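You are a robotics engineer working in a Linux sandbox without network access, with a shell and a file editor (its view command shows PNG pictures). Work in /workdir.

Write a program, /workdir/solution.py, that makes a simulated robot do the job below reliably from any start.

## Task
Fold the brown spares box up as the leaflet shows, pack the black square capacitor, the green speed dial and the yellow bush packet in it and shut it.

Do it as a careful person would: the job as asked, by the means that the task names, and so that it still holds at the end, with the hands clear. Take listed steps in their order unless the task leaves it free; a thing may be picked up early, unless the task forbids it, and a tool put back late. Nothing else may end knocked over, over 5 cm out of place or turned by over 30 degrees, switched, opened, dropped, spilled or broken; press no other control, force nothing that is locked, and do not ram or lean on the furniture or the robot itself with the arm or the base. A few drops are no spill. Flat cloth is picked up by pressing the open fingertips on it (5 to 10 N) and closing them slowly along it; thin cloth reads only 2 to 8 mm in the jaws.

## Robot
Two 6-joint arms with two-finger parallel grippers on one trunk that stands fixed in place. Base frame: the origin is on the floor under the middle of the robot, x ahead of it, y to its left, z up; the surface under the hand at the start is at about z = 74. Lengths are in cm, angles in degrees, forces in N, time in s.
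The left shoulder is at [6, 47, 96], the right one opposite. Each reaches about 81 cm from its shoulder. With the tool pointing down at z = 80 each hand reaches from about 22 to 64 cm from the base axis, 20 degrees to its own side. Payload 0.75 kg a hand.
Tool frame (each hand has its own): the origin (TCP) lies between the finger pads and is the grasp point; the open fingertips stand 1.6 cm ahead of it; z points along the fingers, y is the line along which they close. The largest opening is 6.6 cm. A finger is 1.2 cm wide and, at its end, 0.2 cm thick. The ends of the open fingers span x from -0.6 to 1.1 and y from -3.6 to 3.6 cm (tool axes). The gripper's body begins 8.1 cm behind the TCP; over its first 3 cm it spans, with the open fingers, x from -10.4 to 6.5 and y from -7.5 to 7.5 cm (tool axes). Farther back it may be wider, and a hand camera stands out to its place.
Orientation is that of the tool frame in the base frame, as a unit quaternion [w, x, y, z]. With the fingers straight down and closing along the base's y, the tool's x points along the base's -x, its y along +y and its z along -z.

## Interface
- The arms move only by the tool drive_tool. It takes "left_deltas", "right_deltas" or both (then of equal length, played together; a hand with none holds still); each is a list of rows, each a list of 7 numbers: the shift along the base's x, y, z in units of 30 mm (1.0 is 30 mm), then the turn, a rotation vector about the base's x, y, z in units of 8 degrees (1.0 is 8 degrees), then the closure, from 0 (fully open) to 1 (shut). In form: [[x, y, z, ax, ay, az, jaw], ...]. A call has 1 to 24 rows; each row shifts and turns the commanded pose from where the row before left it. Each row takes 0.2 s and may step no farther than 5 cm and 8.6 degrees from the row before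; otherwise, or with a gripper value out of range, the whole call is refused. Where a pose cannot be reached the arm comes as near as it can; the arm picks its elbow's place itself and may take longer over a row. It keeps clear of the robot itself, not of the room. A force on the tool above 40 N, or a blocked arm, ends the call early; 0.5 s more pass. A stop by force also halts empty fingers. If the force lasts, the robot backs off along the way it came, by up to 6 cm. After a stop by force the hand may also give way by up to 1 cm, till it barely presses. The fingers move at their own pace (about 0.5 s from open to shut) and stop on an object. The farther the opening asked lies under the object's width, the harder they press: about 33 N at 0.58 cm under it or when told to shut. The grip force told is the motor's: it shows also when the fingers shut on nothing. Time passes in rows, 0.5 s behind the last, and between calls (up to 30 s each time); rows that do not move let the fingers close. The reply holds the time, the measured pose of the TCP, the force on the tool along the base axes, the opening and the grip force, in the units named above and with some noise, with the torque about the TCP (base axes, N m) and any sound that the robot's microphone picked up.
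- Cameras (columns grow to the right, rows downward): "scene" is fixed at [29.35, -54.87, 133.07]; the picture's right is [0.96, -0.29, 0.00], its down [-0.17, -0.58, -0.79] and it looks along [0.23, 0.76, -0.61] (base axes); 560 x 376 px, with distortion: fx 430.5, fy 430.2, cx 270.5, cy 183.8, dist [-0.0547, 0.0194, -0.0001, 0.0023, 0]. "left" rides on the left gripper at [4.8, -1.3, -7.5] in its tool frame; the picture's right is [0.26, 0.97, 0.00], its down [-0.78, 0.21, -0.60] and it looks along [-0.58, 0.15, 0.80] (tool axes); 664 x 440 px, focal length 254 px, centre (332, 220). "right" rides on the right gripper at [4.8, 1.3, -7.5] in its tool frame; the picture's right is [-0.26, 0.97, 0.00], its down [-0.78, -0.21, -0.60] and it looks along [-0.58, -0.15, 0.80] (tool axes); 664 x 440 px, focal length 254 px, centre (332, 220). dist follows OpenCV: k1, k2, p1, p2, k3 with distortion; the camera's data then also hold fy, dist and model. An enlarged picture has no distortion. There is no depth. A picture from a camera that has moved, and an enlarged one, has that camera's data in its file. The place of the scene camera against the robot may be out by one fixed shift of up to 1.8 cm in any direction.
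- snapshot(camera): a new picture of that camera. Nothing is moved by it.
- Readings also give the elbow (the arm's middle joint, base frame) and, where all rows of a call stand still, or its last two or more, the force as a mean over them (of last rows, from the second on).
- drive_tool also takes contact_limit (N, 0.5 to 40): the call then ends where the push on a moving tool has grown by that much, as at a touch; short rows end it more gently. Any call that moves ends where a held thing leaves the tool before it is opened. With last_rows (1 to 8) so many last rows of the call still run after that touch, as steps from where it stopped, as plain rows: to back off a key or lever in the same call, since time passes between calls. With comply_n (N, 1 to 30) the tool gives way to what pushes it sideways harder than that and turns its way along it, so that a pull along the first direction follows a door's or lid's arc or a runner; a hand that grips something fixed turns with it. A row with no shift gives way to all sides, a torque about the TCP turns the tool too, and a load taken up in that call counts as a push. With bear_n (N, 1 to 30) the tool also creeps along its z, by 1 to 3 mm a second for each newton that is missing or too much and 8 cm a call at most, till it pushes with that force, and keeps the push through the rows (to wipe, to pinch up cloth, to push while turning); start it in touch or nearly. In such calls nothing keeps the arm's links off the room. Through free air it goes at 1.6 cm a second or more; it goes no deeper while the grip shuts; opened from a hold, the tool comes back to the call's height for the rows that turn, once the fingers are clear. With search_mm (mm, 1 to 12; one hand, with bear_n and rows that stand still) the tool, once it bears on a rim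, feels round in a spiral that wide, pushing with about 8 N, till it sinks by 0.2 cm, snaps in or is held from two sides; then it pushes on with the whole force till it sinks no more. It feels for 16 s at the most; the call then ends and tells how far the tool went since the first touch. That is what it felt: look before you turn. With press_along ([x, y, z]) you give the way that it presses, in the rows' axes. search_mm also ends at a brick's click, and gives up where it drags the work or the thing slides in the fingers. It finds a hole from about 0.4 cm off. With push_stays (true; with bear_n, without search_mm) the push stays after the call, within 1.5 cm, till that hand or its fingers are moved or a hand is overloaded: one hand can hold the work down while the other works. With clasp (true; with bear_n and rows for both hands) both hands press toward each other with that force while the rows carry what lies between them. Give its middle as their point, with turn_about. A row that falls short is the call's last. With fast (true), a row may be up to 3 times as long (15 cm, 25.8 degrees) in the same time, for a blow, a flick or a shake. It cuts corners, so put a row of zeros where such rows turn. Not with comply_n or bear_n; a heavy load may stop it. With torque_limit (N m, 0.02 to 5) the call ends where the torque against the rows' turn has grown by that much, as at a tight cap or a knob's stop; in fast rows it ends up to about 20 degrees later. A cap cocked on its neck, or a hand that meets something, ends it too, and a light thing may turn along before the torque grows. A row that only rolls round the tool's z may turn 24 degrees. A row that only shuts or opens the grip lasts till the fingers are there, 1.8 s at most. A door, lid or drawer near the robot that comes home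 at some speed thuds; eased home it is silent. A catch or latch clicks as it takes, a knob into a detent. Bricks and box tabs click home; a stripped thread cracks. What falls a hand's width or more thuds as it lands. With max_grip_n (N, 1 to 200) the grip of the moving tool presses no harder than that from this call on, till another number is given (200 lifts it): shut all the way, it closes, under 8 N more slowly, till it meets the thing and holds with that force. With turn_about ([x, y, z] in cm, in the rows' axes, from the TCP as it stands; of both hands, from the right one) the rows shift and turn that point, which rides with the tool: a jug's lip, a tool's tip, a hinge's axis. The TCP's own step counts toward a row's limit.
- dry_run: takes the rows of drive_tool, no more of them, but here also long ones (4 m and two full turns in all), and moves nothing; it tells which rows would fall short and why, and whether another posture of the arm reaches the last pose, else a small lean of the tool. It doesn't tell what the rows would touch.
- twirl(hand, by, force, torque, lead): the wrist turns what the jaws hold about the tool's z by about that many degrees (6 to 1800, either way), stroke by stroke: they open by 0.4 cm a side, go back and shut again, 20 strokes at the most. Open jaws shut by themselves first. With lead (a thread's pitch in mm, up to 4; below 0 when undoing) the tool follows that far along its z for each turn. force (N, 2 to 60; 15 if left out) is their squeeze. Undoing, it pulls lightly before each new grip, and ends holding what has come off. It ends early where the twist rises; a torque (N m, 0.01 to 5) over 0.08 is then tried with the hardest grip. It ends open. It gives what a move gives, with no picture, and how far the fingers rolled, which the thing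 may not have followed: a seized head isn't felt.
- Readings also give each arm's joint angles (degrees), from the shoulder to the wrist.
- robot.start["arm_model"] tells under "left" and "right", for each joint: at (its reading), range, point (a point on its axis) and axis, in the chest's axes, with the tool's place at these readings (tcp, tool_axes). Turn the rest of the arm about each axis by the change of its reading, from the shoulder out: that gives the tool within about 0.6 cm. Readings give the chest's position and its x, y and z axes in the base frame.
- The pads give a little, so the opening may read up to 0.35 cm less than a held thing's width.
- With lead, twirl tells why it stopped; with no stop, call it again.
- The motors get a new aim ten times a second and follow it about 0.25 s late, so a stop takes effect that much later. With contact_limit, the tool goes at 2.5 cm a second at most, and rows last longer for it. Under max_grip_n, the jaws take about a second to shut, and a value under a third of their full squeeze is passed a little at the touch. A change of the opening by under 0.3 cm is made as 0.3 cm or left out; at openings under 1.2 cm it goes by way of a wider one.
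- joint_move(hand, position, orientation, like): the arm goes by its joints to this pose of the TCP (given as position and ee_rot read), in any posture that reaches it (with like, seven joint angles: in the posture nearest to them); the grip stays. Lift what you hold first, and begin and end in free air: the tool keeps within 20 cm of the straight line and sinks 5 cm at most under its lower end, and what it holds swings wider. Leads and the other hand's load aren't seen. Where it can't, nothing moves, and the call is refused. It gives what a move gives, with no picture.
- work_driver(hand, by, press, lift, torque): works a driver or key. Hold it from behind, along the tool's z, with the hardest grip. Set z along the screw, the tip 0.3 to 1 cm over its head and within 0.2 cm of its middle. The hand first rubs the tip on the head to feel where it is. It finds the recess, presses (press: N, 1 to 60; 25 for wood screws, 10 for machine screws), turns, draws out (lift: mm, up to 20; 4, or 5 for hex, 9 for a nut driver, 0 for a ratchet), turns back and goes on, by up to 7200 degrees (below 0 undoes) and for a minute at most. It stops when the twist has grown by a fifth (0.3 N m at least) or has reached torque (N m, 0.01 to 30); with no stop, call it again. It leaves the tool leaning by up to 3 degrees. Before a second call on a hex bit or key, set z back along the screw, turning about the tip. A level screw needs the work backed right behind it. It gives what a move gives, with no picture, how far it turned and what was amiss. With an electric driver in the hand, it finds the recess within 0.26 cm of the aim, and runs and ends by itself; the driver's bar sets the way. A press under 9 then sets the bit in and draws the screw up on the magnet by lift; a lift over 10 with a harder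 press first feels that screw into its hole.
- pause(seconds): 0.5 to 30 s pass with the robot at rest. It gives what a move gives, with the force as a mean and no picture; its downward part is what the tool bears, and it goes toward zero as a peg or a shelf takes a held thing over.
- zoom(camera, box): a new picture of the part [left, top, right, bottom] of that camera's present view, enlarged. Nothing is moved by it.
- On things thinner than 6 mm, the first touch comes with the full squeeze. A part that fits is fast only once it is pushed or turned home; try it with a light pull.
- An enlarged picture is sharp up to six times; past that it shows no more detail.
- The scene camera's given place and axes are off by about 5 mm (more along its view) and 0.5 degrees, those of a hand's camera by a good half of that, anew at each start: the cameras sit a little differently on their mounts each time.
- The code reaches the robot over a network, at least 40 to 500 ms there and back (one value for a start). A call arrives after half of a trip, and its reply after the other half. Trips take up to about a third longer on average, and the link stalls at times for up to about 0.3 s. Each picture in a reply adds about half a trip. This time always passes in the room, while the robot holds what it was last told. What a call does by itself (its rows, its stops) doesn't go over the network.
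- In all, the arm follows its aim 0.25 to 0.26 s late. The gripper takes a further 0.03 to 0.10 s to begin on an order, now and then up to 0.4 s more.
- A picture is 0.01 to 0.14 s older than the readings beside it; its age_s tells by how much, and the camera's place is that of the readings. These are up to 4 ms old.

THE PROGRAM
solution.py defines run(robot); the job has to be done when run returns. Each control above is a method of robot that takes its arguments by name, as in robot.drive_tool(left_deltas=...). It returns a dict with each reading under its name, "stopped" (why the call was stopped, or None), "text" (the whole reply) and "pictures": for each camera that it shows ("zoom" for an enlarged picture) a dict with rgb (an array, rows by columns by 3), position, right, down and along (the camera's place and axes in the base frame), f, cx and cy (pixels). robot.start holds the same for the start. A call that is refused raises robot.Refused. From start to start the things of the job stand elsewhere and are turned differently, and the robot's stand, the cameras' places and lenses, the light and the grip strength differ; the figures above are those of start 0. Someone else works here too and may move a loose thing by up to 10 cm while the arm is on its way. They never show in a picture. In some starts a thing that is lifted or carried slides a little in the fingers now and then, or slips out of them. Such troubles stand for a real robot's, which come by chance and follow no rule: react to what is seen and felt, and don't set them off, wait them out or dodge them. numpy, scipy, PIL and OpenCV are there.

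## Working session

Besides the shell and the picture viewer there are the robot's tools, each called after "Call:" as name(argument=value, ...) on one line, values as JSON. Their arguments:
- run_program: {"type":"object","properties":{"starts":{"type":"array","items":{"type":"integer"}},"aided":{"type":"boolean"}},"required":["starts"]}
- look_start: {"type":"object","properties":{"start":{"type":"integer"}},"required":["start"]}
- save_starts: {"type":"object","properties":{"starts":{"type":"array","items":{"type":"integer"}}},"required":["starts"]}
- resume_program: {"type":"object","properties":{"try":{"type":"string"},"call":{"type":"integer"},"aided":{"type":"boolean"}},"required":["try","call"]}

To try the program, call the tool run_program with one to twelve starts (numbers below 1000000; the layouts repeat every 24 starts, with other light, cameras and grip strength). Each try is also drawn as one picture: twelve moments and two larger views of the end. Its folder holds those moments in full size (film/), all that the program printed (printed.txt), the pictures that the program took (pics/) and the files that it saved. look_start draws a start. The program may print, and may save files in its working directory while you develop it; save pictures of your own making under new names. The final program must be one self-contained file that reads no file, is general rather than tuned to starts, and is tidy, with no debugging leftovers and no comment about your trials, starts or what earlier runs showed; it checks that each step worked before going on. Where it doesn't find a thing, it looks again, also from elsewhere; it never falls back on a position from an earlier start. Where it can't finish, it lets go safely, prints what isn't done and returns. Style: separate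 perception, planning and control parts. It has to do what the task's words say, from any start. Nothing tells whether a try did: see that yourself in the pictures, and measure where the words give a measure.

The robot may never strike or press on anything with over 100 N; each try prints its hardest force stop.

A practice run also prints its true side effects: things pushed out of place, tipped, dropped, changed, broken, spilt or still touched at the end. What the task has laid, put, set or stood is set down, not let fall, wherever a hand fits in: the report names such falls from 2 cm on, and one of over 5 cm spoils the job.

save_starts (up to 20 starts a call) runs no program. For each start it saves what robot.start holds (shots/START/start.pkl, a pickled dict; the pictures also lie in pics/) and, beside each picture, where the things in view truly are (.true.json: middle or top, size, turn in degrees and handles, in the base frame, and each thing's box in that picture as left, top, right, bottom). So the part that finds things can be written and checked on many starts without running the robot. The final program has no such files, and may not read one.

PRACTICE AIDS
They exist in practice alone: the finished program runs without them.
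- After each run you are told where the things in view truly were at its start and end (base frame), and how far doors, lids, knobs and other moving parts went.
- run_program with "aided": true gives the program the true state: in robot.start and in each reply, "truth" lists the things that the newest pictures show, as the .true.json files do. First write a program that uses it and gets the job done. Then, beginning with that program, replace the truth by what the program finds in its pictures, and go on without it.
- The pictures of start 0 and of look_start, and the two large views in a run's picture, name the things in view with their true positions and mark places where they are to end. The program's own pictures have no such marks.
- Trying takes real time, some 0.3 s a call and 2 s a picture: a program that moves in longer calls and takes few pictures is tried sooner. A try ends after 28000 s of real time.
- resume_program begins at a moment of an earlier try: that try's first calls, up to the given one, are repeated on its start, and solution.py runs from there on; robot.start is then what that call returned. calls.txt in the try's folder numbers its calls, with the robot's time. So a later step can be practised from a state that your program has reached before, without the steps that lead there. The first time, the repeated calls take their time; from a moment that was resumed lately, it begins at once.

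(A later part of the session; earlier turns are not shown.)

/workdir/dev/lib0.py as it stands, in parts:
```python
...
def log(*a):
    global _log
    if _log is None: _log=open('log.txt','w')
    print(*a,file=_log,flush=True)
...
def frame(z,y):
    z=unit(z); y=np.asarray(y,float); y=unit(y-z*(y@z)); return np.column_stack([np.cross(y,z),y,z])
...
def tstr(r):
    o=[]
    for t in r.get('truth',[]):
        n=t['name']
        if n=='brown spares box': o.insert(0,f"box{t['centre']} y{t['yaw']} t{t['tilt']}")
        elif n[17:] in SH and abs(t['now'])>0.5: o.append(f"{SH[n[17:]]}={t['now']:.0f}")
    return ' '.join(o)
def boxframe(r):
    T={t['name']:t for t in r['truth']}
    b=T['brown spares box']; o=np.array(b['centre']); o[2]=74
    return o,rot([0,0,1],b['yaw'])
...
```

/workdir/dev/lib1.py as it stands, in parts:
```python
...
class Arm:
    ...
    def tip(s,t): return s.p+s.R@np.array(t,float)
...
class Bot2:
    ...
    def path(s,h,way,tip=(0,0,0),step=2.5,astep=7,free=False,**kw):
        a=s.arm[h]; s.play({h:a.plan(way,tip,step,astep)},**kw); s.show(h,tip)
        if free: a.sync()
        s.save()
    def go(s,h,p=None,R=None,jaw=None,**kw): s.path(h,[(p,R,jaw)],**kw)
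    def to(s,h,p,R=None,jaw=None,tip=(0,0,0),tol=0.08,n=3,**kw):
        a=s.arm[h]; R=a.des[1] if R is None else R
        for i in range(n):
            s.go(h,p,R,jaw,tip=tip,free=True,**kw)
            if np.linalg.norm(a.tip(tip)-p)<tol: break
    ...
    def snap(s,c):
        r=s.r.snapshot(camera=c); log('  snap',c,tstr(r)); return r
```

Call:
run_program(starts=[0], aided=true)

```text
start 0: the program ran to its end; ended at 71 s after 38 calls; force stops 0; side effects: parcel is still touched; picture: runs/011_start0/film.png
truly, at the start (base frame, cm): brown spares box middle [37.1, 3.4, 74.1], turned -4.0 degrees; black square capacitor middle [58.6, 20.4, 74.9], turned 47.0 degrees; brown spares box inside top [37.1, 3.6, 74.3], turned -4.0 degrees; green speed dial middle [56.0, 27.1, 74.9], turned 176.0 degrees; yellow bush packet middle [59.9, 11.0, 74.9], turned 162.0 degrees; brown spares box lid flap middle [39.0, 34.3, 74.1], turned to 0.0 degrees (shut 90.0, open 0.0); brown spares box front wall middle [36.4, -7.4, 74.1], turned to -0.0 degrees (shut 90.0, open 0.0); brown spares box wall top middle [36.2, -10.4, 74.1], turned to -0.0 degrees (shut 90.0, open 0.0); brown spares box inner wall middle [36.1, -13.3, 74.1], turned to 0.0 degrees (shut 90.0, open 0.0); long spacer middle [36.8, 56.5, 78.6], turned 90.0 degrees; brown spares box left front ear middle [25.7, -6.6, 74.1], turned to -0.0 degrees (shut 90.0, open 0.0); brown spares box right front ear middle [47.2, -8.0, 74.1], turned to -0.0 degrees (shut 90.0, open 0.0); brown spares box left side middle [26.3, 4.1, 74.1], turned to -0.0 degrees (shut 90.0, open 0.0); brown spares box lid middle [38.4, 24.5, 74.1], turned to 0.0 degrees (shut 90.0, open 0.0); brown spares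 box right lid wing middle [48.1, 24.3, 74.1], turned to 0.0 degrees (shut 90.0, open 0.0); brown spares box right side middle [47.9, 2.8, 74.1], turned to -0.0 degrees (shut 90.0, open 0.0)
truly, at the end (base frame, cm): brown spares box middle [37.2, 3.6, 74.1], turned -3.0 degrees; black square capacitor middle [58.6, 20.4, 74.9], turned 47.0 degrees; green speed dial middle [56.0, 27.1, 74.9], turned 176.0 degrees; yellow bush packet middle [59.9, 11.0, 74.9], turned 162.0 degrees; brown spares box front wall middle [36.6, -7.2, 74.2], turned to 0.0 degrees (shut 90.0, open 0.0); brown spares box wall top middle [36.4, -10.1, 74.2], turned to -0.0 degrees (shut 90.0, open 0.0); brown spares box right front ear middle [47.4, -7.7, 74.2], turned to -0.0 degrees (shut 90.0, open 0.0); brown spares box right side middle [48.0, 3.0, 74.2], turned to 0.0 degrees (shut 90.0, open 0.0); brown spares box left back ear middle [27.0, 15.0, 74.2], turned to 0.0 degrees (shut 90.0, open 0.0); brown spares box left side middle [26.4, 4.3, 74.2], turned to 0.0 degrees (shut 90.0, open 0.0); brown spares box inner wall middle [36.3, -13.1, 74.2], turned to -0.0 degrees (shut 90.0, open 0.0); brown spares box back wall middle [37.8, 14.5, 74.1], turned to 0.0 degrees (shut 90.0, open 0.0); brown spares box left front ear middle [25.8, -6.5, 74.2], turned to -0.0 degrees (shut 90.0, open 0.0); brown spares box left lid wing middle [28.7, 25.6, 74.2], turned to 0.0 degrees (shut 90.0, open 0.0); brown spares box right back ear middle [48.6, 13.8, 74.2], turned to 0.0 degrees (shut 90.0, open 0.0); brown spares box lid middle [38.4, 24.7, 74.1], turned to -0.0 degrees (shut 90.0, open 0.0)
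truly, parts that move: brown spares box lid flap turns from 90 (shut) to 0 (open) degrees: 0 at the start, 0 to 0 on the way, 0 at the end; brown spares box front wall turns from 90 (shut) to 0 (open) degrees: -0 at the start, -0 to -0 on the way, 0 at the end; brown spares box wall top turns from 90 (shut) to 0 (open) degrees: -0 at the start, -0 to -0 on the way, -0 at the end; brown spares box inner wall turns from 90 (shut) to 0 (open) degrees: 0 at the start, 0 to 0 on the way, -0 at the end; brown spares box left front ear turns from 90 (shut) to 0 (open) degrees: -0 at the start, -0 to -0 on the way, -0 at the end; brown spares box right front ear turns from 90 (shut) to 0 (open) degrees: -0 at the start, -0 to -0 on the way, -0 at the end; brown spares box left side turns from 90 (shut) to 0 (open) degrees: -0 at the start, -0 to -0 on the way, 0 at the end; brown spares box lid turns from 90 (shut) to 0 (open) degrees: 0 at the start, 0 to 0 on the way, -0 at the end
```

```bash
cd /workdir; d=$(ls -d runs/* | tail -1); cat $d/log.txt; ls $d/pics | grep png | tr '\n' ' '
```

```text
r 2.6 [40.32 -2.45 76.68] e [-0.42 -0.59 -0.32] [-1.  -0.2 -0.2] F [ 0.4 -0.2  1.2] w 0.0 | box[37.1, 3.4, 74.1] y-4.0 t0
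r 3.4 [40.79 -1.82 76.97] e [ 0.05  0.04 -0.03] [ 0.1 -0.2 -0.2] F [-2.9 -3.   1. ] w 0.0 | box[37.1, 3.4, 74.1] y-4.0 t0
r 4.5 [40.69 -1.85 74.57] e [-0.05  0.02  0.47] [ 0.1  0.4 -0.2] F [-2.3 -2.9  9.8] w 0.0 | box[37.2, 3.5, 74.1] y-3.0 t0
l 8.5 [23.2   9.75 85.73] e [-0.08  0.37 -0.27] [ 2.5  0.1 -0. ] F [-1.1  3.4 -0.3] w 6.59 | box[37.2, 3.6, 74.1] y-3.0 t0
l 9.9 [23.26  9.59 76.04] e [-0.02  0.21  0.04] [-0.1  0.3  0.1] F [ 0.1 -1.1  1.7] w 6.59 | box[37.2, 3.6, 74.1] y-3.0 t0
l 10.8 [23.51  9.37 75.94] e [ 0.23 -0.01 -0.06] [-0.1 -0.2  0.4] F [-0.6  3.2  0.3] w 6.59 | box[37.2, 3.6, 74.1] y-3.0 t0
l 11.6 [23.29  9.4  76.02] e [0.   0.02 0.02] [ 0.1 -0.3  0.1] F [ 2.2 -4.  -2.5] w 6.59 | box[37.2, 3.6, 74.1] y-3.0 t0
  snap left box[37.2, 3.6, 74.1] y-3.0 t0
TXT ["left hand out of reach, approached as far as the arm can: row 1 (row 1: the arm would meet the robot's body; short by 0.5 cm and 0.0 degrees)"]
l 12.6 [23.25  9.42 75.91] e [-0.04  0.04  2.21] [-0.2  0.  -0.1] F [0.1 0.1 1.5] w 6.59 | box[37.2, 3.6, 74.1] y-3.0 t0
l 13.4 [23.28  9.42 78.06] e [-0.    0.04  2.15] [ 0.  -0.1  0.3] F [ 0.2  0.1 -2.9] w 6.59 | box[37.2, 3.6, 74.1] y-3.0 t0
  snap left box[37.2, 3.6, 74.1] y-3.0 t0
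l 14.4 [23.77  9.69 78.03] e [-0.11  0.35  2.12] [0.2 0.2 0. ] F [-2.2  3.3  1.8] w 6.59 | box[37.2, 3.6, 74.1] y-3.0 t0
l 15.3 [24.34  9.55 78.06] e [-0.14  0.26  2.15] [ 0.2 -0.   0. ] F [-1.4  3.4  0.7] w 6.59 | box[37.2, 3.6, 74.1] y-3.0 t0
l 16.1 [24.84  9.61 77.96] e [-0.13  0.35  2.04] [0.2 0.1 0. ] F [-2.4  3.   0.3] w 6.59 | box[37.2, 3.6, 74.1] y-3.0 t0
  snap left box[37.2, 3.6, 74.1] y-3.0 t0
l 17.1 [24.93  9.44 78.91] e [-0.07  0.18  2.23] [-0.1  0.3 -0.1] F [ 0.6  0.1 -2.4] w 6.59 | box[37.2, 3.6, 74.1] y-3.0 t0
l 17.9 [25.12  9.38 79.59] e [-0.08  0.13  2.17] [-0.1  0.3 -0.1] F [-0.5 -0.2 -3.2] w 6.59 | box[37.2, 3.6, 74.1] y-3.0 t0
l 18.8 [25.46  9.34 80.29] e [-0.06  0.12  2.17] [-0.1  0.3 -0.1] F [ 0.2  0.  -2.8] w 6.59 | box[37.2, 3.6, 74.1] y-3.0 t0
  snap left box[37.2, 3.6, 74.1] y-3.0 t0
l 20.1 [27.02  9.24 81.89] e [-0.1   0.13  2.16] [ 0.   0.3 -0. ] F [ 0.5  0.4 -2.8] w 6.59 | box[37.2, 3.6, 74.1] y-3.0 t0
l 21.1 [24.45  9.45 80.82] e [-0.11  0.16  2.15] [0.2 0.1 0.1] F [ 1.5 -4.4 -1.6] w 6.59 | box[37.2, 3.6, 74.1] y-3.0 t0
l 22.9 [28.05  9.23 81.99] e [-0.18  0.2   2.02] [ 0.3  0.4 -0. ] F [-2.6  3.3 -0.6] w 6.59 | box[37.2, 3.6, 74.1] y-3.0 t0
l 24.1 [24.75  9.28 81.18] e [-0.07  0.01  2.11] [ 0.   0.2 -0. ] F [ 2.3 -3.1 -1.3] w 6.59 | box[37.2, 3.6, 74.1] y-3.0 t0
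released 75 box[37.2, 3.6, 74.1] y-3.0 t0
l 28.6 [29.12  9.17 82.06] e [-0.2   0.21  1.94] [ 0.3  0.2 -0. ] F [-1.5  3.9 -0.4] w 6.59 | box[37.2, 3.6, 74.1] y-3.0 t0
l 29.8 [24.68  9.41 81.25] e [-0.14  0.14  2.18] [0.2 0.3 0.1] F [ 1.9 -4.  -2. ] w 6.59 | box[37.2, 3.6, 74.1] y-3.0 t0
released 90 box[37.2, 3.6, 74.1] y-3.0 t0
l 34.3 [30.12  9.14 81.87] e [-0.28  0.26  1.9 ] [ 0.3  0.4 -0. ] F [-1.6  3.8  0.1] w 6.59 | box[37.2, 3.6, 74.1] y-3.0 t0
l 35.5 [24.6   9.36 81.2 ] e [-0.22  0.09  2.13] [ 0.2  0.3 -0.1] F [ 2.2 -4.9 -2.4] w 6.59 | box[37.2, 3.6, 74.1] y-3.0 t0
released 105 box[37.2, 3.6, 74.1] y-3.0 t0
l 40.0 [31.18  9.02 81.51] e [-0.24  0.21  1.96] [ 0.2  0.5 -0.1] F [-2.6  2.5  0.3] w 6.59 | box[37.2, 3.6, 74.1] y-3.0 t0
l 41.4 [24.65  9.35 81.25] e [-0.17  0.08  2.18] [ 0.   0.2 -0.1] F [ 1.8 -4.2 -2.1] w 6.59 | box[37.2, 3.6, 74.1] y-3.0 t0
released 120 box[37.2, 3.6, 74.1] y-3.0 t0
l 45.9 [32.32  8.97 80.59] e [-0.21  0.24  1.98] [0.4 0.4 0.3] F [-3.   2.9  1.4] w 6.59 | box[37.2, 3.6, 74.1] y-3.0 t0
l 47.3 [24.67  9.36 81.26] e [-0.15  0.09  2.19] [ 0.1  0.1 -0.2] F [ 1.7 -5.1 -3.2] w 6.59 | box[37.2, 3.6, 74.1] y-3.0 t0
released 140 box[37.2, 3.6, 74.1] y-3.0 t0
  snap left box[37.2, 3.6, 74.1] y-3.0 t0
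box[37.2, 3.6, 74.1] y-3.0 t0
000_left.png 000_right.png 000_scene.png 009_left.png 012_left.png 017_left.png 022_left.png 045_left.png 
```

```bash
cd /workdir/dev; sed -i 's/W(4,-5,/W(1,-6,/g' e5.py; cp e5.py ../solution.py
```

```text
(no output)
```

Call:
run_program(starts=[19], aided=true)

```text
start 19: the program ran to its end; ended at 71 s after 39 calls; force stops 0; side effects: parcel is still touched; picture: runs/012_start19/film.png
truly, at the start (base frame, cm): brown spares box middle [42.3, 6.1, 74.1], turned -6.0 degrees; black square capacitor middle [61.2, 16.7, 74.9], turned -112.0 degrees; brown spares box inside top [42.3, 6.3, 74.3], turned -6.0 degrees; green speed dial middle [55.4, -13.1, 74.9], turned -7.0 degrees; yellow bush packet middle [62.4, 8.5, 74.9], turned 84.0 degrees; brown spares box left front ear middle [30.4, -3.5, 74.1], turned to -0.0 degrees (shut 90.0, open 0.0); brown spares box wall top middle [40.9, -7.6, 74.1], turned to -0.0 degrees (shut 90.0, open 0.0); brown spares box inner wall middle [40.6, -10.6, 74.1], turned to -0.0 degrees (shut 90.0, open 0.0); brown spares box front wall middle [41.2, -4.7, 74.1], turned to -0.0 degrees (shut 90.0, open 0.0); brown spares box left side middle [31.5, 7.2, 74.1], turned to -0.0 degrees (shut 90.0, open 0.0); brown spares box left back ear middle [32.6, 17.9, 74.1], turned to 0.0 degrees (shut 90.0, open 0.0); brown spares box left lid wing middle [34.7, 28.4, 74.1], turned to 0.0 degrees (shut 90.0, open 0.0); brown spares box back wall middle [43.3, 16.9, 74.1], turned to -0.0 degrees (shut 90.0, open 0.0); brown spares box lid middle [44.4, 27.1, 74.1], turned to 0.0 degrees (shut 90.0, open 0.0); brown spares box right front ear middle [51.9, -5.7, 74.1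], turned to -0.0 degrees (shut 90.0, open 0.0); brown spares box right side middle [53.0, 5.0, 74.1], turned to -0.0 degrees (shut 90.0, open 0.0)
truly, at the end (base frame, cm): brown spares box middle [42.6, 6.4, 74.1], turned -6.0 degrees; black square capacitor middle [61.2, 16.7, 74.9], turned -112.0 degrees; brown spares box inside top [42.6, 6.6, 74.3], turned -6.0 degrees; green speed dial middle [55.4, -13.1, 74.9], turned -7.0 degrees; yellow bush packet middle [62.4, 8.5, 74.9], turned 84.0 degrees; brown spares box front wall middle [41.5, -4.4, 74.2], turned to 0.0 degrees (shut 90.0, open 0.0); brown spares box left side middle [31.8, 7.5, 74.1], turned to -0.0 degrees (shut 90.0, open 0.0); brown spares box wall top middle [41.2, -7.4, 74.2], turned to -0.0 degrees (shut 90.0, open 0.0); brown spares box left back ear middle [32.9, 18.2, 74.2], turned to 0.0 degrees (shut 90.0, open 0.0); brown spares box inner wall middle [40.9, -10.3, 74.2], turned to -0.0 degrees (shut 90.0, open 0.0); brown spares box right front ear middle [52.2, -5.4, 74.2], turned to 0.0 degrees (shut 90.0, open 0.0); brown spares box left front ear middle [30.7, -3.2, 74.2], turned to 0.0 degrees (shut 90.0, open 0.0); brown spares box right side middle [53.3, 5.3, 74.2], turned to 0.0 degrees (shut 90.0, open 0.0); brown spares box back wall middle [43.7, 17.2, 74.1], turned to -0.0 degrees (shut 90.0, open 0.0); brown spares box left lid wing middle [35.0, 28.7, 74.2], turned to 0.0 degrees (shut 90.0, open 0.0); brown spares box right back ear middle [54.4, 16.0, 74.2], turned to 0.0 degrees (shut 90.0, open 0.0)
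truly, parts that move: brown spares box left front ear turns from 90 (shut) to 0 (open) degrees: -0 at the start, -0 to -0 on the way, 0 at the end; brown spares box wall top turns from 90 (shut) to 0 (open) degrees: -0 at the start, -0 to -0 on the way, -0 at the end; brown spares box inner wall turns from 90 (shut) to 0 (open) degrees: -0 at the start, -0 to -0 on the way, -0 at the end; brown spares box front wall turns from 90 (shut) to 0 (open) degrees: -0 at the start, -0 to -0 on the way, 0 at the end; brown spares box left side turns from 90 (shut) to 0 (open) degrees: -0 at the start, -0 to -0 on the way, -0 at the end; brown spares box left back ear turns from 90 (shut) to 0 (open) degrees: 0 at the start, 0 to 0 on the way, 0 at the end; brown spares box left lid wing turns from 90 (shut) to 0 (open) degrees: 0 at the start, 0 to 0 on the way, 0 at the end; brown spares box back wall turns from 90 (shut) to 0 (open) degrees: -0 at the start, -0 to -0 on the way, -0 at the end
```

```bash
cd /workdir; d=$(ls -d runs/* | tail -1); cat $d/log.txt; ls $d/pics | grep png | tr '\n' ' '
```

```text
r 3.0 [42.33 -0.52 76.41] e [-0.34 -0.55 -0.59] [-1.2 -0.1 -0.4] F [-2.7 -2.8  1.5] w 0.0 | box[42.3, 6.1, 74.1] y-6.0 t0
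r 3.8 [42.74  0.09 77.01] e [0.07 0.06 0.01] [ 0.2 -0.1  0. ] F [-2.4 -3.4  1.6] w 0.0 | box[42.3, 6.1, 74.1] y-6.0 t0
r 4.8 [42.45 -0.03 76.83] e [-0.22 -0.06 -0.17] [-0.3  0.3 -0. ] F [ 4.6  3.9 -2.3] w 0.0 | box[42.3, 6.1, 74.1] y-6.0 t0
r 5.8 [42.6   0.16 74.36] e [-0.07  0.13  0.26] [0.6 0.  0. ] F [-3.7 -4.4  4.5] w 0.0 | box[42.4, 6.2, 74.1] y-6.0 t0
l 9.1 [28.43 12.93 85.65] e [-0.27  0.37 -0.35] [1.5 0.1 0.1] F [ 0.3 -1.1  1.9] w 6.6 | box[42.4, 6.3, 74.1] y-6.0 t0
l 10.5 [28.66 12.81 76.09] e [-0.04  0.25  0.09] [ 0.2 -0.3  0.1] F [ 0.1 -0.9  0.2] w 6.6 | box[42.4, 6.3, 74.1] y-6.0 t0
l 11.3 [28.81 12.36 75.9 ] e [ 0.11 -0.2  -0.1 ] [-0.2  0.2  0. ] F [-2.3  4.1  1.1] w 6.6 | box[42.4, 6.3, 74.1] y-6.0 t0
l 12.1 [28.9  12.45 76.01] e [ 0.2  -0.11  0.01] [-0.1 -0.1  0.1] F [ 2.5 -3.7 -2.4] w 6.6 | box[42.4, 6.3, 74.1] y-6.0 t0
  snap left box[42.4, 6.3, 74.1] y-6.0 t0
l 14.0 [28.69 12.63 74.13] e [-0.02  0.08  0.43] [-0.1 -0.3 -0.8] F [-3.3  5.1 17.8] w 6.6 | box[42.4, 6.3, 74.1] y-6.0 t0
l 14.8 [28.54 12.74 74.1 ] e [-0.16  0.19 -0.03] [ 0.3 -0.1 -0.1] F [ 1.1 -1.4 -2.4] w 6.58 | box[42.4, 6.3, 74.1] y-6.0 t0
  snap left box[42.4, 6.3, 74.1] y-6.0 t0
l 15.7 [29.   12.64 74.1 ] e [-0.3   0.15 -0.02] [ 0.4 -0.  -0.6] F [-5.9  7.   8.6] w 6.6 | box[42.4, 6.3, 74.1] y-6.0 t0
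l 16.6 [28.99 12.66 74.11] e [-0.91  0.22 -0.01] [ 0.9  0.3 -1.4] F [-10.8  10.5  13.2] w 6.6 | box[42.4, 6.3, 74.1] y-6.0 t0
l 17.4 [29.02 12.61 74.1 ] e [-1.37  0.23 -0.03] [ 1.4  0.6 -2.2] F [-14.7  13.3  17.2] w 6.6 | box[42.4, 6.3, 74.1] y-6.0 t0
  snap left box[42.4, 6.3, 74.1] y-6.0 t0
l 18.3 [30.37 12.46 74.87] e [-0.04  0.08 -0.02] [ 0.1 -0.2  0.1] F [-0.4 -0.4 -3.7] w 6.6 | box[42.5, 6.3, 74.1] y-6.0 t0
l 19.1 [30.5  12.38 75.62] e [-0.1   0.02 -0.01] [ 0.2 -0.  -0.1] F [ 0.2  0.  -2.3] w 6.6 | box[42.5, 6.3, 74.1] y-6.0 t0
l 19.9 [30.94 12.36 76.26] e [ 0.01  0.04 -0.06] [-0.  -0.   0.1] F [-1.2  0.5 -2.6] w 6.6 | box[42.5, 6.3, 74.1] y-6.0 t0
  snap left box[42.5, 6.3, 74.1] y-6.0 t0
l 21.1 [32.59 12.19 77.86] e [ 0.06  0.03 -0.08] [-0.1 -0.1  0.1] F [-0.4  0.3 -2.7] w 6.6 | box[42.5, 6.3, 74.1] y-6.0 t0
l 22.1 [29.93 12.4  76.82] e [-0.05 -0.02 -0.05] [ 0.2 -0.   0. ] F [ 3.2 -3.9 -1.7] w 6.6 | box[42.5, 6.3, 74.1] y-6.0 t0
l 23.9 [33.55 12.03 78.01] e [-0.09 -0.   -0.18] [0.2 0.1 0. ] F [-2.2  3.1  0.1] w 6.6 | box[42.5, 6.3, 74.1] y-6.0 t0
l 25.1 [30.18 12.3  77.24] e [-0.06 -0.1  -0.04] [-0.2 -0.2 -0. ] F [ 2.  -3.5 -2.3] w 6.6 | box[42.5, 6.3, 74.1] y-6.0 t0
released 75 box[42.5, 6.3, 74.1] y-6.0 t0
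l 29.5 [34.68 11.98 78.17] e [-0.03  0.06 -0.16] [0.2 0.2 0. ] F [-2.3  4.2  0.5] w 6.6 | box[42.5, 6.3, 74.1] y-6.0 t0
l 30.7 [30.21 12.36 77.3 ] e [-0.03 -0.03  0.02] [ 0.2 -0.2 -0.2] F [ 2.5 -4.2 -1.3] w 6.6 | box[42.5, 6.3, 74.1] y-6.0 t0
released 90 box[42.5, 6.4, 74.1] y-6.0 t0
l 35.1 [35.75 12.03 77.91] e [-0.05  0.22 -0.27] [ 0.  -0.  -0.1] F [-2.8  3.6  0.5] w 6.6 | box[42.5, 6.4, 74.1] y-6.0 t0
l 36.3 [30.23 12.38 77.3 ] e [-0.01 -0.01  0.02] [-0.  -0.   0.1] F [ 2.9 -3.1 -2.1] w 6.6 | box[42.5, 6.4, 74.1] y-6.0 t0
released 105 box[42.5, 6.4, 74.1] y-6.0 t0
l 40.7 [36.73 11.81 77.54] e [-0.07  0.11 -0.22] [ 0.2  0.2 -0.1] F [-3.1  3.8  0.7] w 6.6 | box[42.5, 6.4, 74.1] y-6.0 t0
l 42.1 [30.24 12.36 77.24] e [ 0.01 -0.03 -0.04] [ 0.1 -0.1  0.1] F [ 2.5 -3.7 -2.3] w 6.6 | box[42.5, 6.4, 74.1] y-6.0 t0
released 120 box[42.5, 6.4, 74.1] y-6.0 t0
l 46.5 [37.87 11.63 76.6 ] e [-0.05  0.04 -0.22] [-0.  -0.   0.1] F [-3.9  3.6  1.4] w 6.6 | box[42.5, 6.4, 74.1] y-6.0 t0
l 47.9 [30.21 12.47 77.3 ] e [-0.03  0.07  0.02] [-0.1 -0.2 -0.2] F [ 2.2 -3.8 -2.3] w 6.6 | box[42.5, 6.4, 74.1] y-6.0 t0
released 140 box[42.5, 6.4, 74.1] y-6.0 t0
  snap left box[42.5, 6.4, 74.1] y-6.0 t0
box[42.6, 6.4, 74.1] y-6.0 t0
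000_left.png 000_right.png 000_scene.png 011_left.png 014_left.png 019_left.png 023_left.png 047_left.png 
```

```bash
cd /workdir/dev; head -12 ../runs/012_start19/calls.txt | tr '\n' ';'; cat > e6.py <<'E'
import sys; sys.path.insert(0,'/workdir/dev')
from lib1 import *
def run(robot):
    b=Bot2(robot,'012_start19'); o,B=boxframe(robot.start); W=lambda *p:o+B@np.array(p,float); L=b.arm['left']
    F=(0.25,3.3,1.6)
    z0=L.tip(F)[2]-74+0.15
    b.go('left',W(-14.2,5,z0+0.3),tip=F)
    b.to('left',W(-14.2,5,z0),tip=F,n=1)
    for x in (-13.9,-13.6,-13.3,-13,-12.7): b.go('left',W(x,5,z0),tip=F)
    b.snap('left')
    def arc(a,r=4.55): 
        a=np.radians(a); return W(-8.15-r*np.cos(a),5,z0+r*np.sin(a))
    for a in (5,10,20,30): b.go('left',arc(a),tip=F)
    b.snap('left')
    b.path('left',[(arc(a),None) for a in (45,60)],tip=F)
    b.go('left',arc(30,5.5),tip=F)
    for top in (75,90,105,120,140):
        b.path('left',[(arc(a,4.2),None) for a in np.linspace(45,top,6)],tip=F)
        b.path('left',[(arc(80,4.5),None),(arc(35,5.5),None)],tip=F)
        log('released',top,tstr(robot.pause(seconds=2)))
    b.snap('left')
    log(tstr(robot.pause(seconds=20)))
E
cp e6.py ../solution.py
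```

```text
1 3.0 s drive_tool;2 3.8 s drive_tool;3 4.8 s drive_tool;4 5.8 s drive_tool;5 9.1 s drive_tool;6 10.5 s drive_tool;7 11.3 s drive_tool;8 12.1 s drive_tool;9 12.2 s snapshot;10 14.0 s drive_tool;11 14.8 s drive_tool;12 14.9 s snapshot;
```

Call:
resume_program(try="012_start19", call=10, aided=true)

```text
start 19: the program ran to its end; ended at 74 s after 32 calls; force stops 0; side effects: parcel is still touched; picture: runs/013_start19/film.png
truly, at the start (base frame, cm): brown spares box middle [42.3, 6.1, 74.1], turned -6.0 degrees; black square capacitor middle [61.2, 16.7, 74.9], turned -112.0 degrees; brown spares box inside top [42.3, 6.3, 74.3], turned -6.0 degrees; green speed dial middle [55.4, -13.1, 74.9], turned -7.0 degrees; yellow bush packet middle [62.4, 8.5, 74.9], turned 84.0 degrees; brown spares box left front ear middle [30.4, -3.5, 74.1], turned to -0.0 degrees (shut 90.0, open 0.0); brown spares box wall top middle [40.9, -7.6, 74.1], turned to -0.0 degrees (shut 90.0, open 0.0); brown spares box inner wall middle [40.6, -10.6, 74.1], turned to -0.0 degrees (shut 90.0, open 0.0); brown spares box front wall middle [41.2, -4.7, 74.1], turned to -0.0 degrees (shut 90.0, open 0.0); brown spares box left side middle [31.5, 7.2, 74.1], turned to -0.0 degrees (shut 90.0, open 0.0); brown spares box left back ear middle [32.6, 17.9, 74.1], turned to 0.0 degrees (shut 90.0, open 0.0); brown spares box left lid wing middle [34.7, 28.4, 74.1], turned to 0.0 degrees (shut 90.0, open 0.0); brown spares box back wall middle [43.3, 16.9, 74.1], turned to -0.0 degrees (shut 90.0, open 0.0); brown spares box lid middle [44.4, 27.1, 74.1], turned to 0.0 degrees (shut 90.0, open 0.0); brown spares box right front ear middle [51.9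, -5.7, 74.1], turned to -0.0 degrees (shut 90.0, open 0.0); brown spares box right side middle [53.0, 5.0, 74.1], turned to -0.0 degrees (shut 90.0, open 0.0)
truly, at the end (base frame, cm): brown spares box middle [42.5, 6.4, 74.1], turned -6.0 degrees; black square capacitor middle [61.2, 16.7, 74.9], turned -112.0 degrees; brown spares box inside top [42.6, 6.6, 74.3], turned -6.0 degrees; green speed dial middle [55.4, -13.1, 74.9], turned -7.0 degrees; yellow bush packet middle [62.4, 8.5, 74.9], turned 84.0 degrees; brown spares box front wall middle [41.5, -4.4, 74.2], turned to 0.0 degrees (shut 90.0, open 0.0); brown spares box left side middle [31.8, 7.4, 74.1], turned to -0.0 degrees (shut 90.0, open 0.0); brown spares box wall top middle [41.2, -7.4, 74.2], turned to -0.0 degrees (shut 90.0, open 0.0); brown spares box left back ear middle [32.9, 18.1, 74.1], turned to -0.0 degrees (shut 90.0, open 0.0); brown spares box inner wall middle [40.9, -10.3, 74.2], turned to -0.0 degrees (shut 90.0, open 0.0); brown spares box right front ear middle [52.2, -5.4, 74.2], turned to 0.0 degrees (shut 90.0, open 0.0); brown spares box left front ear middle [30.7, -3.3, 74.2], turned to 0.0 degrees (shut 90.0, open 0.0); brown spares box right side middle [53.3, 5.3, 74.2], turned to 0.0 degrees (shut 90.0, open 0.0); brown spares box back wall middle [43.6, 17.2, 74.1], turned to -0.0 degrees (shut 90.0, open 0.0); brown spares box left lid wing middle [35.0, 28.7, 74.2], turned to 0.0 degrees (shut 90.0, open 0.0); brown spares box right back ear middle [54.4, 16.0, 74.2], turned to -0.0 degrees (shut 90.0, open 0.0)
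truly, parts that move: brown spares box left front ear turns from 90 (shut) to 0 (open) degrees: -0 at the start, -0 to -0 on the way, 0 at the end; brown spares box wall top turns from 90 (shut) to 0 (open) degrees: -0 at the start, -0 to -0 on the way, -0 at the end; brown spares box inner wall turns from 90 (shut) to 0 (open) degrees: -0 at the start, -0 to -0 on the way, -0 at the end; brown spares box front wall turns from 90 (shut) to 0 (open) degrees: -0 at the start, -0 to -0 on the way, 0 at the end; brown spares box left side turns from 90 (shut) to 0 (open) degrees: -0 at the start, -0 to -0 on the way, -0 at the end; brown spares box left back ear turns from 90 (shut) to 0 (open) degrees: 0 at the start, 0 to 0 on the way, -0 at the end; brown spares box left lid wing turns from 90 (shut) to 0 (open) degrees: 0 at the start, 0 to 0 on the way, 0 at the end; brown spares box back wall turns from 90 (shut) to 0 (open) degrees: -0 at the start, -0 to -0 on the way, -0 at the end
```

```bash
cd /workdir; d=$(ls -d runs/* | tail -1); cat $d/log.txt; ls $d/pics | grep png | tr '\n' ' '
```

```text
l 14.8 [28.7  12.86 74.51] e [-0.1   0.1  -0.07] [ 0.2 -0.   0. ] F [ 2.5 -4.4 -3.1] w 6.6 | box[42.4, 6.3, 74.1] y-6.0 t0
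l 15.6 [28.63 12.97 74.15] e [-0.17  0.22 -0.14] [ 0.3  0.1 -0.1] F [-0.3  0.7  1.3] w 6.6 | box[42.4, 6.3, 74.1] y-6.0 t0
l 16.4 [29.11 12.85 74.25] e [ 0.01  0.13 -0.03] [0.1 0.2 0.2] F [-2.1  2.9  0.8] w 6.6 | box[42.4, 6.3, 74.1] y-6.0 t0
l 17.2 [29.39 12.84 74.17] e [-0.01  0.15 -0.11] [0.2 0.2 0. ] F [-1.9  3.5  1. ] w 6.6 | box[42.4, 6.3, 74.1] y-6.0 t0
l 18.0 [29.65 12.84 74.16] e [-0.04  0.18 -0.12] [0.2 0.2 0. ] F [-2.7  3.9  1.1] w 6.6 | box[42.4, 6.3, 74.1] y-6.0 t0
l 18.8 [29.94 12.71 74.23] e [-0.05  0.08 -0.05] [0.2 0.2 0. ] F [-1.9  3.7  0.6] w 6.6 | box[42.4, 6.3, 74.1] y-6.0 t0
l 19.6 [30.11 12.67 74.21] e [-0.18  0.07 -0.08] [ 0.3  0.2 -0.1] F [-3.3  3.7  1.9] w 6.6 | box[42.5, 6.3, 74.1] y-6.0 t0
  snap left box[42.5, 6.3, 74.1] y-6.0 t0
l 20.6 [30.34 12.64 74.59] e [ 0.03  0.04 -0.09] [ 0.2 -0.1  0.2] F [-1.4  0.5 -3.4] w 6.6 | box[42.5, 6.3, 74.1] y-6.0 t0
l 21.4 [30.43 12.65 74.99] e [ 0.07  0.06 -0.08] [ 0.2 -0.1  0.2] F [-0.2 -0.5 -4.1] w 6.6 | box[42.5, 6.3, 74.1] y-6.0 t0
l 22.2 [30.53 12.58 75.8 ] e [-0.03  0.01 -0.04] [ 0.2 -0.1  0.2] F [ 0.1  1.  -4. ] w 6.6 | box[42.5, 6.3, 74.1] y-6.0 t0
l 23.0 [30.87 12.55 76.53] e [-0.03  0.02 -0.03] [ 0.2 -0.1  0.4] F [-0.5  0.5 -2.4] w 6.6 | box[42.5, 6.3, 74.1] y-6.0 t0
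  snap left box[42.5, 6.3, 74.1] y-6.0 t0
l 24.2 [32.6  12.44 78.15] e [ 0.05  0.08 -0.08] [0.2 0.1 0.4] F [ 0.1  0.7 -2.7] w 6.6 | box[42.5, 6.3, 74.1] y-6.0 t0
l 25.2 [30.07 12.6  77.03] e [-0.01 -0.02 -0.01] [ 0.2 -0.2  0. ] F [ 3.  -4.4 -1.6] w 6.6 | box[42.5, 6.3, 74.1] y-6.0 t0
l 27.0 [33.74 12.39 78.08] e [ 0.    0.15 -0.26] [0.1 0.2 0.2] F [-2.9  3.1  0. ] w 6.6 | box[42.5, 6.3, 74.1] y-6.0 t0
l 28.2 [30.37 12.62 77.43] e [ 0.04  0.02 -0.01] [ 0.  -0.2 -0.1] F [ 2.5 -3.7 -2.3] w 6.6 | box[42.5, 6.3, 74.1] y-6.0 t0
released 75 box[42.5, 6.3, 74.1] y-6.0 t0
l 32.6 [34.81 12.16 78.22] e [-0.01  0.03 -0.26] [ 0.  -0.1  0.3] F [-3.5  3.3  0.7] w 6.6 | box[42.5, 6.4, 74.1] y-6.0 t0
l 33.8 [30.35 12.6  77.42] e [ 0.01  0.01 -0.02] [ 0.2 -0.2 -0.1] F [ 2.6 -3.2 -2.1] w 6.6 | box[42.5, 6.4, 74.1] y-6.0 t0
released 90 box[42.5, 6.4, 74.1] y-6.0 t0
l 38.2 [35.82 12.16 78.04] e [-0.07  0.15 -0.3 ] [-0.1  0.1 -0. ] F [-3.   3.8  1.7] w 6.6 | box[42.5, 6.4, 74.1] y-6.0 t0
l 39.4 [30.34 12.65 77.46] e [0.   0.05 0.02] [ 0.2 -0.   0. ] F [ 3.3 -4.6 -2.8] w 6.6 | box[42.5, 6.4, 74.1] y-6.0 t0
released 105 box[42.5, 6.4, 74.1] y-6.0 t0
l 43.8 [36.87 12.05 77.62] e [-0.04  0.15 -0.3 ] [-0.2  0.2  0.3] F [-1.9  3.6  0.9] w 6.6 | box[42.5, 6.4, 74.1] y-6.0 t0
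l 45.2 [30.36 12.68 77.33] e [ 0.02  0.09 -0.11] [ 0.2 -0.  -0.1] F [ 3.5 -4.4 -2.2] w 6.6 | box[42.5, 6.4, 74.1] y-6.0 t0
released 120 box[42.5, 6.4, 74.1] y-6.0 t0
l 49.6 [37.9  11.81 76.78] e [-0.11  0.03 -0.2 ] [ 0.   0.3 -0. ] F [-3.   2.8  1.6] w 6.6 | box[42.5, 6.4, 74.1] y-6.0 t0
l 51.0 [30.33 12.55 77.44] e [-0.01 -0.04 -0.  ] [0. 0. 0.] F [ 2.3 -3.9 -2. ] w 6.6 | box[42.5, 6.4, 74.1] y-6.0 t0
released 140 box[42.5, 6.4, 74.1] y-6.0 t0
  snap left box[42.5, 6.4, 74.1] y-6.0 t0
box[42.5, 6.4, 74.1] y-6.0 t0
022_left.png 028_left.png 051_left.png 
```

```bash
cd /workdir/dev; cat > e6.py <<'E'
import sys; sys.path.insert(0,'/workdir/dev')
from lib1 import *
def run(robot):
    b=Bot2(robot,'013_start19'); o,B=boxframe(robot.start); W=lambda *p:o+B@np.array(p,float); L=b.arm['left']
    F=(0.25,3.3,1.6); loc=lambda:B.T@(L.tip(F)-o)
    z0=0.25; x=loc()[0]+0.18
    for i in range(6):
        x+=0.3; b.go('left',W(x,5,z0),tip=F)
        if x-loc()[0]>0.55: break
    xe=loc()[0]; xh=xe+5.25; log('edge',xe)
    b.snap('left')
    def arc(a,r=4.55): 
        a=np.radians(a); return W(xh-r*np.cos(a),5,z0+r*np.sin(a))
    for a in (5,10,20,30): b.go('left',arc(a),tip=F)
    b.snap('left')
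    b.path('left',[(arc(a),None) for a in (45,60)],tip=F)
    b.go('left',arc(30,5.5),tip=F)
    for top in (75,90,105,120,140):
        b.path('left',[(arc(a,4.2),None) for a in np.linspace(45,top,6)],tip=F)
        b.path('left',[(arc(80,4.5),None),(arc(35,5.5),None)],tip=F)
    b.snap('left')
    log(tstr(robot.pause(seconds=20)))
E
cp e6.py ../solution.py; grep -n "19.6" ../runs/013_start19/calls.txt
```

```text
17:17 19.6 s drive_tool
```

Call:
resume_program(try="013_start19", call=17, aided=true)

```text
start 19: the program ran to its end; ended at 63 s after 22 calls; force stops 0; side effects: parcel is still touched; picture: runs/014_start19/film.png
truly, at the start (base frame, cm): brown spares box middle [42.3, 6.1, 74.1], turned -6.0 degrees; black square capacitor middle [61.2, 16.7, 74.9], turned -112.0 degrees; brown spares box inside top [42.3, 6.3, 74.3], turned -6.0 degrees; green speed dial middle [55.4, -13.1, 74.9], turned -7.0 degrees; yellow bush packet middle [62.4, 8.5, 74.9], turned 84.0 degrees; brown spares box left front ear middle [30.4, -3.5, 74.1], turned to -0.0 degrees (shut 90.0, open 0.0); brown spares box wall top middle [40.9, -7.6, 74.1], turned to -0.0 degrees (shut 90.0, open 0.0); brown spares box inner wall middle [40.6, -10.6, 74.1], turned to -0.0 degrees (shut 90.0, open 0.0); brown spares box front wall middle [41.2, -4.7, 74.1], turned to -0.0 degrees (shut 90.0, open 0.0); brown spares box left side middle [31.5, 7.2, 74.1], turned to -0.0 degrees (shut 90.0, open 0.0); brown spares box left back ear middle [32.6, 17.9, 74.1], turned to 0.0 degrees (shut 90.0, open 0.0); brown spares box left lid wing middle [34.7, 28.4, 74.1], turned to 0.0 degrees (shut 90.0, open 0.0); brown spares box back wall middle [43.3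, 16.9, 74.1], turned to -0.0 degrees (shut 90.0, open 0.0); brown spares box lid middle [44.4, 27.1, 74.1], turned to 0.0 degrees (shut 90.0, open 0.0); brown spares box right front ear middle [51.9, -5.7, 74.1], turned to -0.0 degrees (shut 90.0, open 0.0); brown spares box right side middle [53.0, 5.0, 74.1], turned to -0.0 degrees (shut 90.0, open 0.0)
truly, at the end (base frame, cm): brown spares box middle [42.9, 6.3, 74.1], turned -7.0 degrees; black square capacitor middle [61.2, 16.7, 74.9], turned -112.0 degrees; brown spares box inside top [42.9, 6.4, 74.3], turned -7.0 degrees; green speed dial middle [55.4, -13.1, 74.9], turned -7.0 degrees; yellow bush packet middle [62.4, 8.5, 74.9], turned 84.0 degrees; brown spares box front wall middle [41.6, -4.5, 74.2], turned to 0.0 degrees (shut 90.0, open 0.0); brown spares box left side middle [32.2, 7.5, 74.2], turned to 0.6 degrees (shut 90.0, open 0.0); brown spares box wall top middle [41.3, -7.5, 74.2], turned to -0.0 degrees (shut 90.0, open 0.0); brown spares box left back ear middle [33.5, 18.2, 74.2], turned to 0.0 degrees (shut 90.0, open 0.0); brown spares box inner wall middle [40.9, -10.4, 74.2], turned to -0.0 degrees (shut 90.0, open 0.0); brown spares box right front ear middle [52.4, -5.7, 74.2], turned to 0.0 degrees (shut 90.0, open 0.0); brown spares box left front ear middle [30.9, -3.1, 74.2], turned to 0.0 degrees (shut 90.0, open 0.0); brown spares box right side middle [53.7, 5.0, 74.2], turned to 0.0 degrees (shut 90.0, open 0.0); brown spares box back wall middle [44.2, 17.0, 74.1], turned to -0.0 degrees (shut 90.0, open 0.0); brown spares box left lid wing middle [35.8, 28.7, 74.2], turned to 0.0 degrees (shut 90.0, open 0.0); brown spares box right back ear middle [54.9, 15.7, 74.2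], turned to 0.0 degrees (shut 90.0, open 0.0)
truly, parts that move: brown spares box left front ear turns from 90 (shut) to 0 (open) degrees: -0 at the start, -0 to -0 on the way, 0 at the end; brown spares box wall top turns from 90 (shut) to 0 (open) degrees: -0 at the start, -0 to -0 on the way, -0 at the end; brown spares box inner wall turns from 90 (shut) to 0 (open) degrees: -0 at the start, -0 to -0 on the way, -0 at the end; brown spares box front wall turns from 90 (shut) to 0 (open) degrees: -0 at the start, -0 to -0 on the way, 0 at the end; brown spares box left side turns from 90 (shut) to 0 (open) degrees: -0 at the start, -0 to 0.6 on the way, 0.6 at the end; brown spares box left back ear turns from 90 (shut) to 0 (open) degrees: 0 at the start, 0 to 0 on the way, 0 at the end; brown spares box left lid wing turns from 90 (shut) to 0 (open) degrees: 0 at the start, 0 to 0 on the way, 0 at the end; brown spares box back wall turns from 90 (shut) to 0 (open) degrees: -0 at the start, -0 to -0 on the way, -0 at the end
```

```bash
cd /workdir; d=$(ls -d runs/* | tail -1); cat $d/log.txt; ls $d/pics | grep png | tr '\n' ' '
```

```text
l 20.4 [30.18 12.65 74.1 ] e [-0.38  0.07 -0.15] [ 0.4  0.3 -0.4] F [-3.3  2.7  1.1] w 6.6 | box[42.5, 6.3, 74.1] y-6.0 t0
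l 21.2 [30.27 12.64 74.1 ] e [-0.59  0.09 -0.15] [ 0.5  0.4 -0.9] F [-6.5  5.9  5.7] w 6.6 | box[42.6, 6.3, 74.1] y-6.0 t0
edge -12.822199717429392
  snap left box[42.6, 6.3, 74.1] y-6.0 t0
l 22.2 [30.79 12.64 74.57] e [-0.19  0.1  -0.08] [0.2 0.1 0. ] F [ 0.   0.2 -2.6] w 6.6 | box[42.9, 6.2, 74.2] y-7.0 t0 LS=1
l 23.0 [31.03 12.59 74.98] e [-0.    0.05 -0.06] [ 0.1 -0.2  0.3] F [-0.2  0.5 -2.9] w 6.6 | box[42.9, 6.2, 74.2] y-7.0 t0 LS=1
l 23.8 [31.2  12.55 75.82] e [-0.04  0.04  0.01] [ 0.  -0.1  0.2] F [ 0.6  1.  -3.2] w 6.6 | box[42.9, 6.2, 74.2] y-7.0 t0 LS=1
l 24.6 [31.52 12.51 76.48] e [-0.05  0.04 -0.04] [ 0.  -0.1  0.2] F [ 1.  -0.1 -2.4] w 6.6 | box[42.9, 6.2, 74.2] y-7.0 t0 LS=1
  snap left box[42.9, 6.2, 74.2] y-7.0 t0 LS=1
l 25.7 [33.19 12.32 78.04] e [-0.04  0.02 -0.15] [ 0.  -0.1  0.3] F [ 0.1 -0.4 -2.3] w 6.6 | box[42.9, 6.2, 74.1] y-7.0 t0 LS=1
l 26.8 [30.76 12.58 76.99] e [ 0.    0.01 -0.01] [ 0.1 -0.2  0. ] F [ 1.8 -5.  -2.2] w 6.6 | box[42.9, 6.2, 74.1] y-7.0 t0 LS=1
l 28.6 [34.37 12.21 78.08] e [-0.04  0.04 -0.22] [ 0.2 -0.  -0.1] F [-3.1  3.3  0.2] w 6.6 | box[42.9, 6.2, 74.1] y-7.0 t0 LS=1
l 29.8 [31.02 12.54 77.38] e [ 0.01  0.   -0.02] [ 0.1 -0.2  0. ] F [ 2.4 -4.4 -2.4] w 6.6 | box[42.9, 6.2, 74.1] y-7.0 t0 LS=1
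l 31.6 [35.38 12.18 78.2 ] e [-0.11  0.12 -0.25] [0.3 0.4 0. ] F [-2.5  2.   0.3] w 6.6 | box[42.9, 6.2, 74.1] y-7.0 t0 LS=1
l 32.8 [31.02 12.61 77.38] e [ 0.01  0.08 -0.03] [0.2 0.1 0. ] F [ 2.2 -3.3 -2.2] w 6.6 | box[42.9, 6.2, 74.1] y-7.0 t0 LS=1
l 34.6 [36.57 12.08 78.06] e [-0.    0.13 -0.25] [ 0.  -0.1  0.2] F [-3.3  2.8  0.4] w 6.6 | box[42.9, 6.2, 74.1] y-7.0 t0 LS=1
l 35.8 [31.05 12.54 77.3 ] e [ 0.04  0.01 -0.1 ] [ 0.  -0.1  0.2] F [ 2.3 -3.7 -2.5] w 6.6 | box[42.9, 6.2, 74.1] y-7.0 t0 LS=1
l 37.6 [37.46 11.97 77.62] e [-0.12  0.13 -0.27] [-0.1 -0.1  0.2] F [-3.6  4.1  0.9] w 6.6 | box[42.9, 6.2, 74.1] y-7.0 t0 LS=1
l 39.0 [31.03 12.51 77.44] e [ 0.02 -0.03  0.04] [-0.1 -0.1  0.1] F [ 2.8 -3.9 -2.2] w 6.6 | box[42.9, 6.2, 74.1] y-7.0 t0 LS=1
l 40.9 [38.58 11.84 76.68] e [-0.11  0.11 -0.27] [-0.   0.3  0.3] F [-3.3  3.9  0.8] w 6.6 | box[42.9, 6.2, 74.1] y-7.0 t0 LS=1
l 42.3 [31.05 12.5  77.33] e [ 0.04 -0.04 -0.07] [ 0.1 -0.2  0. ] F [ 2.3 -2.6 -3. ] w 6.6 | box[42.9, 6.2, 74.1] y-7.0 t0 LS=1
  snap left box[42.9, 6.2, 74.1] y-7.0 t0 LS=1
box[42.9, 6.3, 74.1] y-7.0 t0 LS=1
026_left.png 032_left.png 048_left.png 
```

```bash
cd /workdir/dev; cat > e7.py <<'E'
import sys; sys.path.insert(0,'/workdir/dev')
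from lib1 import *
def run(robot):
    b=Bot2(robot); o,B=boxframe(robot.start); W=lambda *p:o+B@np.array(p,float); L=b.arm['left']; loc=lambda:B.T@(L.tip(F)-o)
    T=(0,0,1.6); Y=-4; b.verbose=False
    Rr=frame([0.2,0.45,-1],[1,0,0])
    b.to('right',W(6,Y,2),Rr,1,tip=T)
    b.go('right',W(6,Y,-0.6),tip=T)
    R=frame(B@[0.25,-0.1,-1],B@[-1,0,0]); F=(0.25,3.3,1.6)
    b.to('left',W(-14.2,Y,12),R,0,tip=F,n=1)
    b.to('left',W(-14.2,Y,2),R,0,tip=F)
    b.snap('left'); b.verbose=True
    b.go('left',W(-14.2,Y,-0.3),tip=F,step=0.5)
    z0=loc()[2]+0.12; x=-14.2
    b.go('left',W(x,Y,z0),tip=F)
    for i in range(10):
        x+=0.4; b.go('left',W(x,Y,z0),tip=F)
        if x-loc()[0]>0.7: break
    xe=loc()[0]; xh=xe+5.25; log('edge',xe)
    b.snap('left')
    def arc(a,r=4.3): 
        a=np.radians(a); return W(xh-r*np.cos(a),Y,z0+r*np.sin(a))
    for a in (5,10,20,30): b.go('left',arc(a),tip=F)
    r=b.snap('left')
    if 'LS' not in tstr(r): return
    b.path('left',[(arc(a),None) for a in (45,60)],tip=F)
    b.go('left',arc(30,5.5),tip=F)
    for top in (75,90,105,120,140):
        b.path('left',[(arc(a,4.2),None) for a in np.linspace(45,top,6)],tip=F)
        b.path('left',[(arc(80,4.5),None),(arc(35,5.5),None)],tip=F)
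    b.snap('left')
    log(tstr(robot.pause(seconds=20)))
E
cp e7.py ../solution.py
```

```text
(no output)
```

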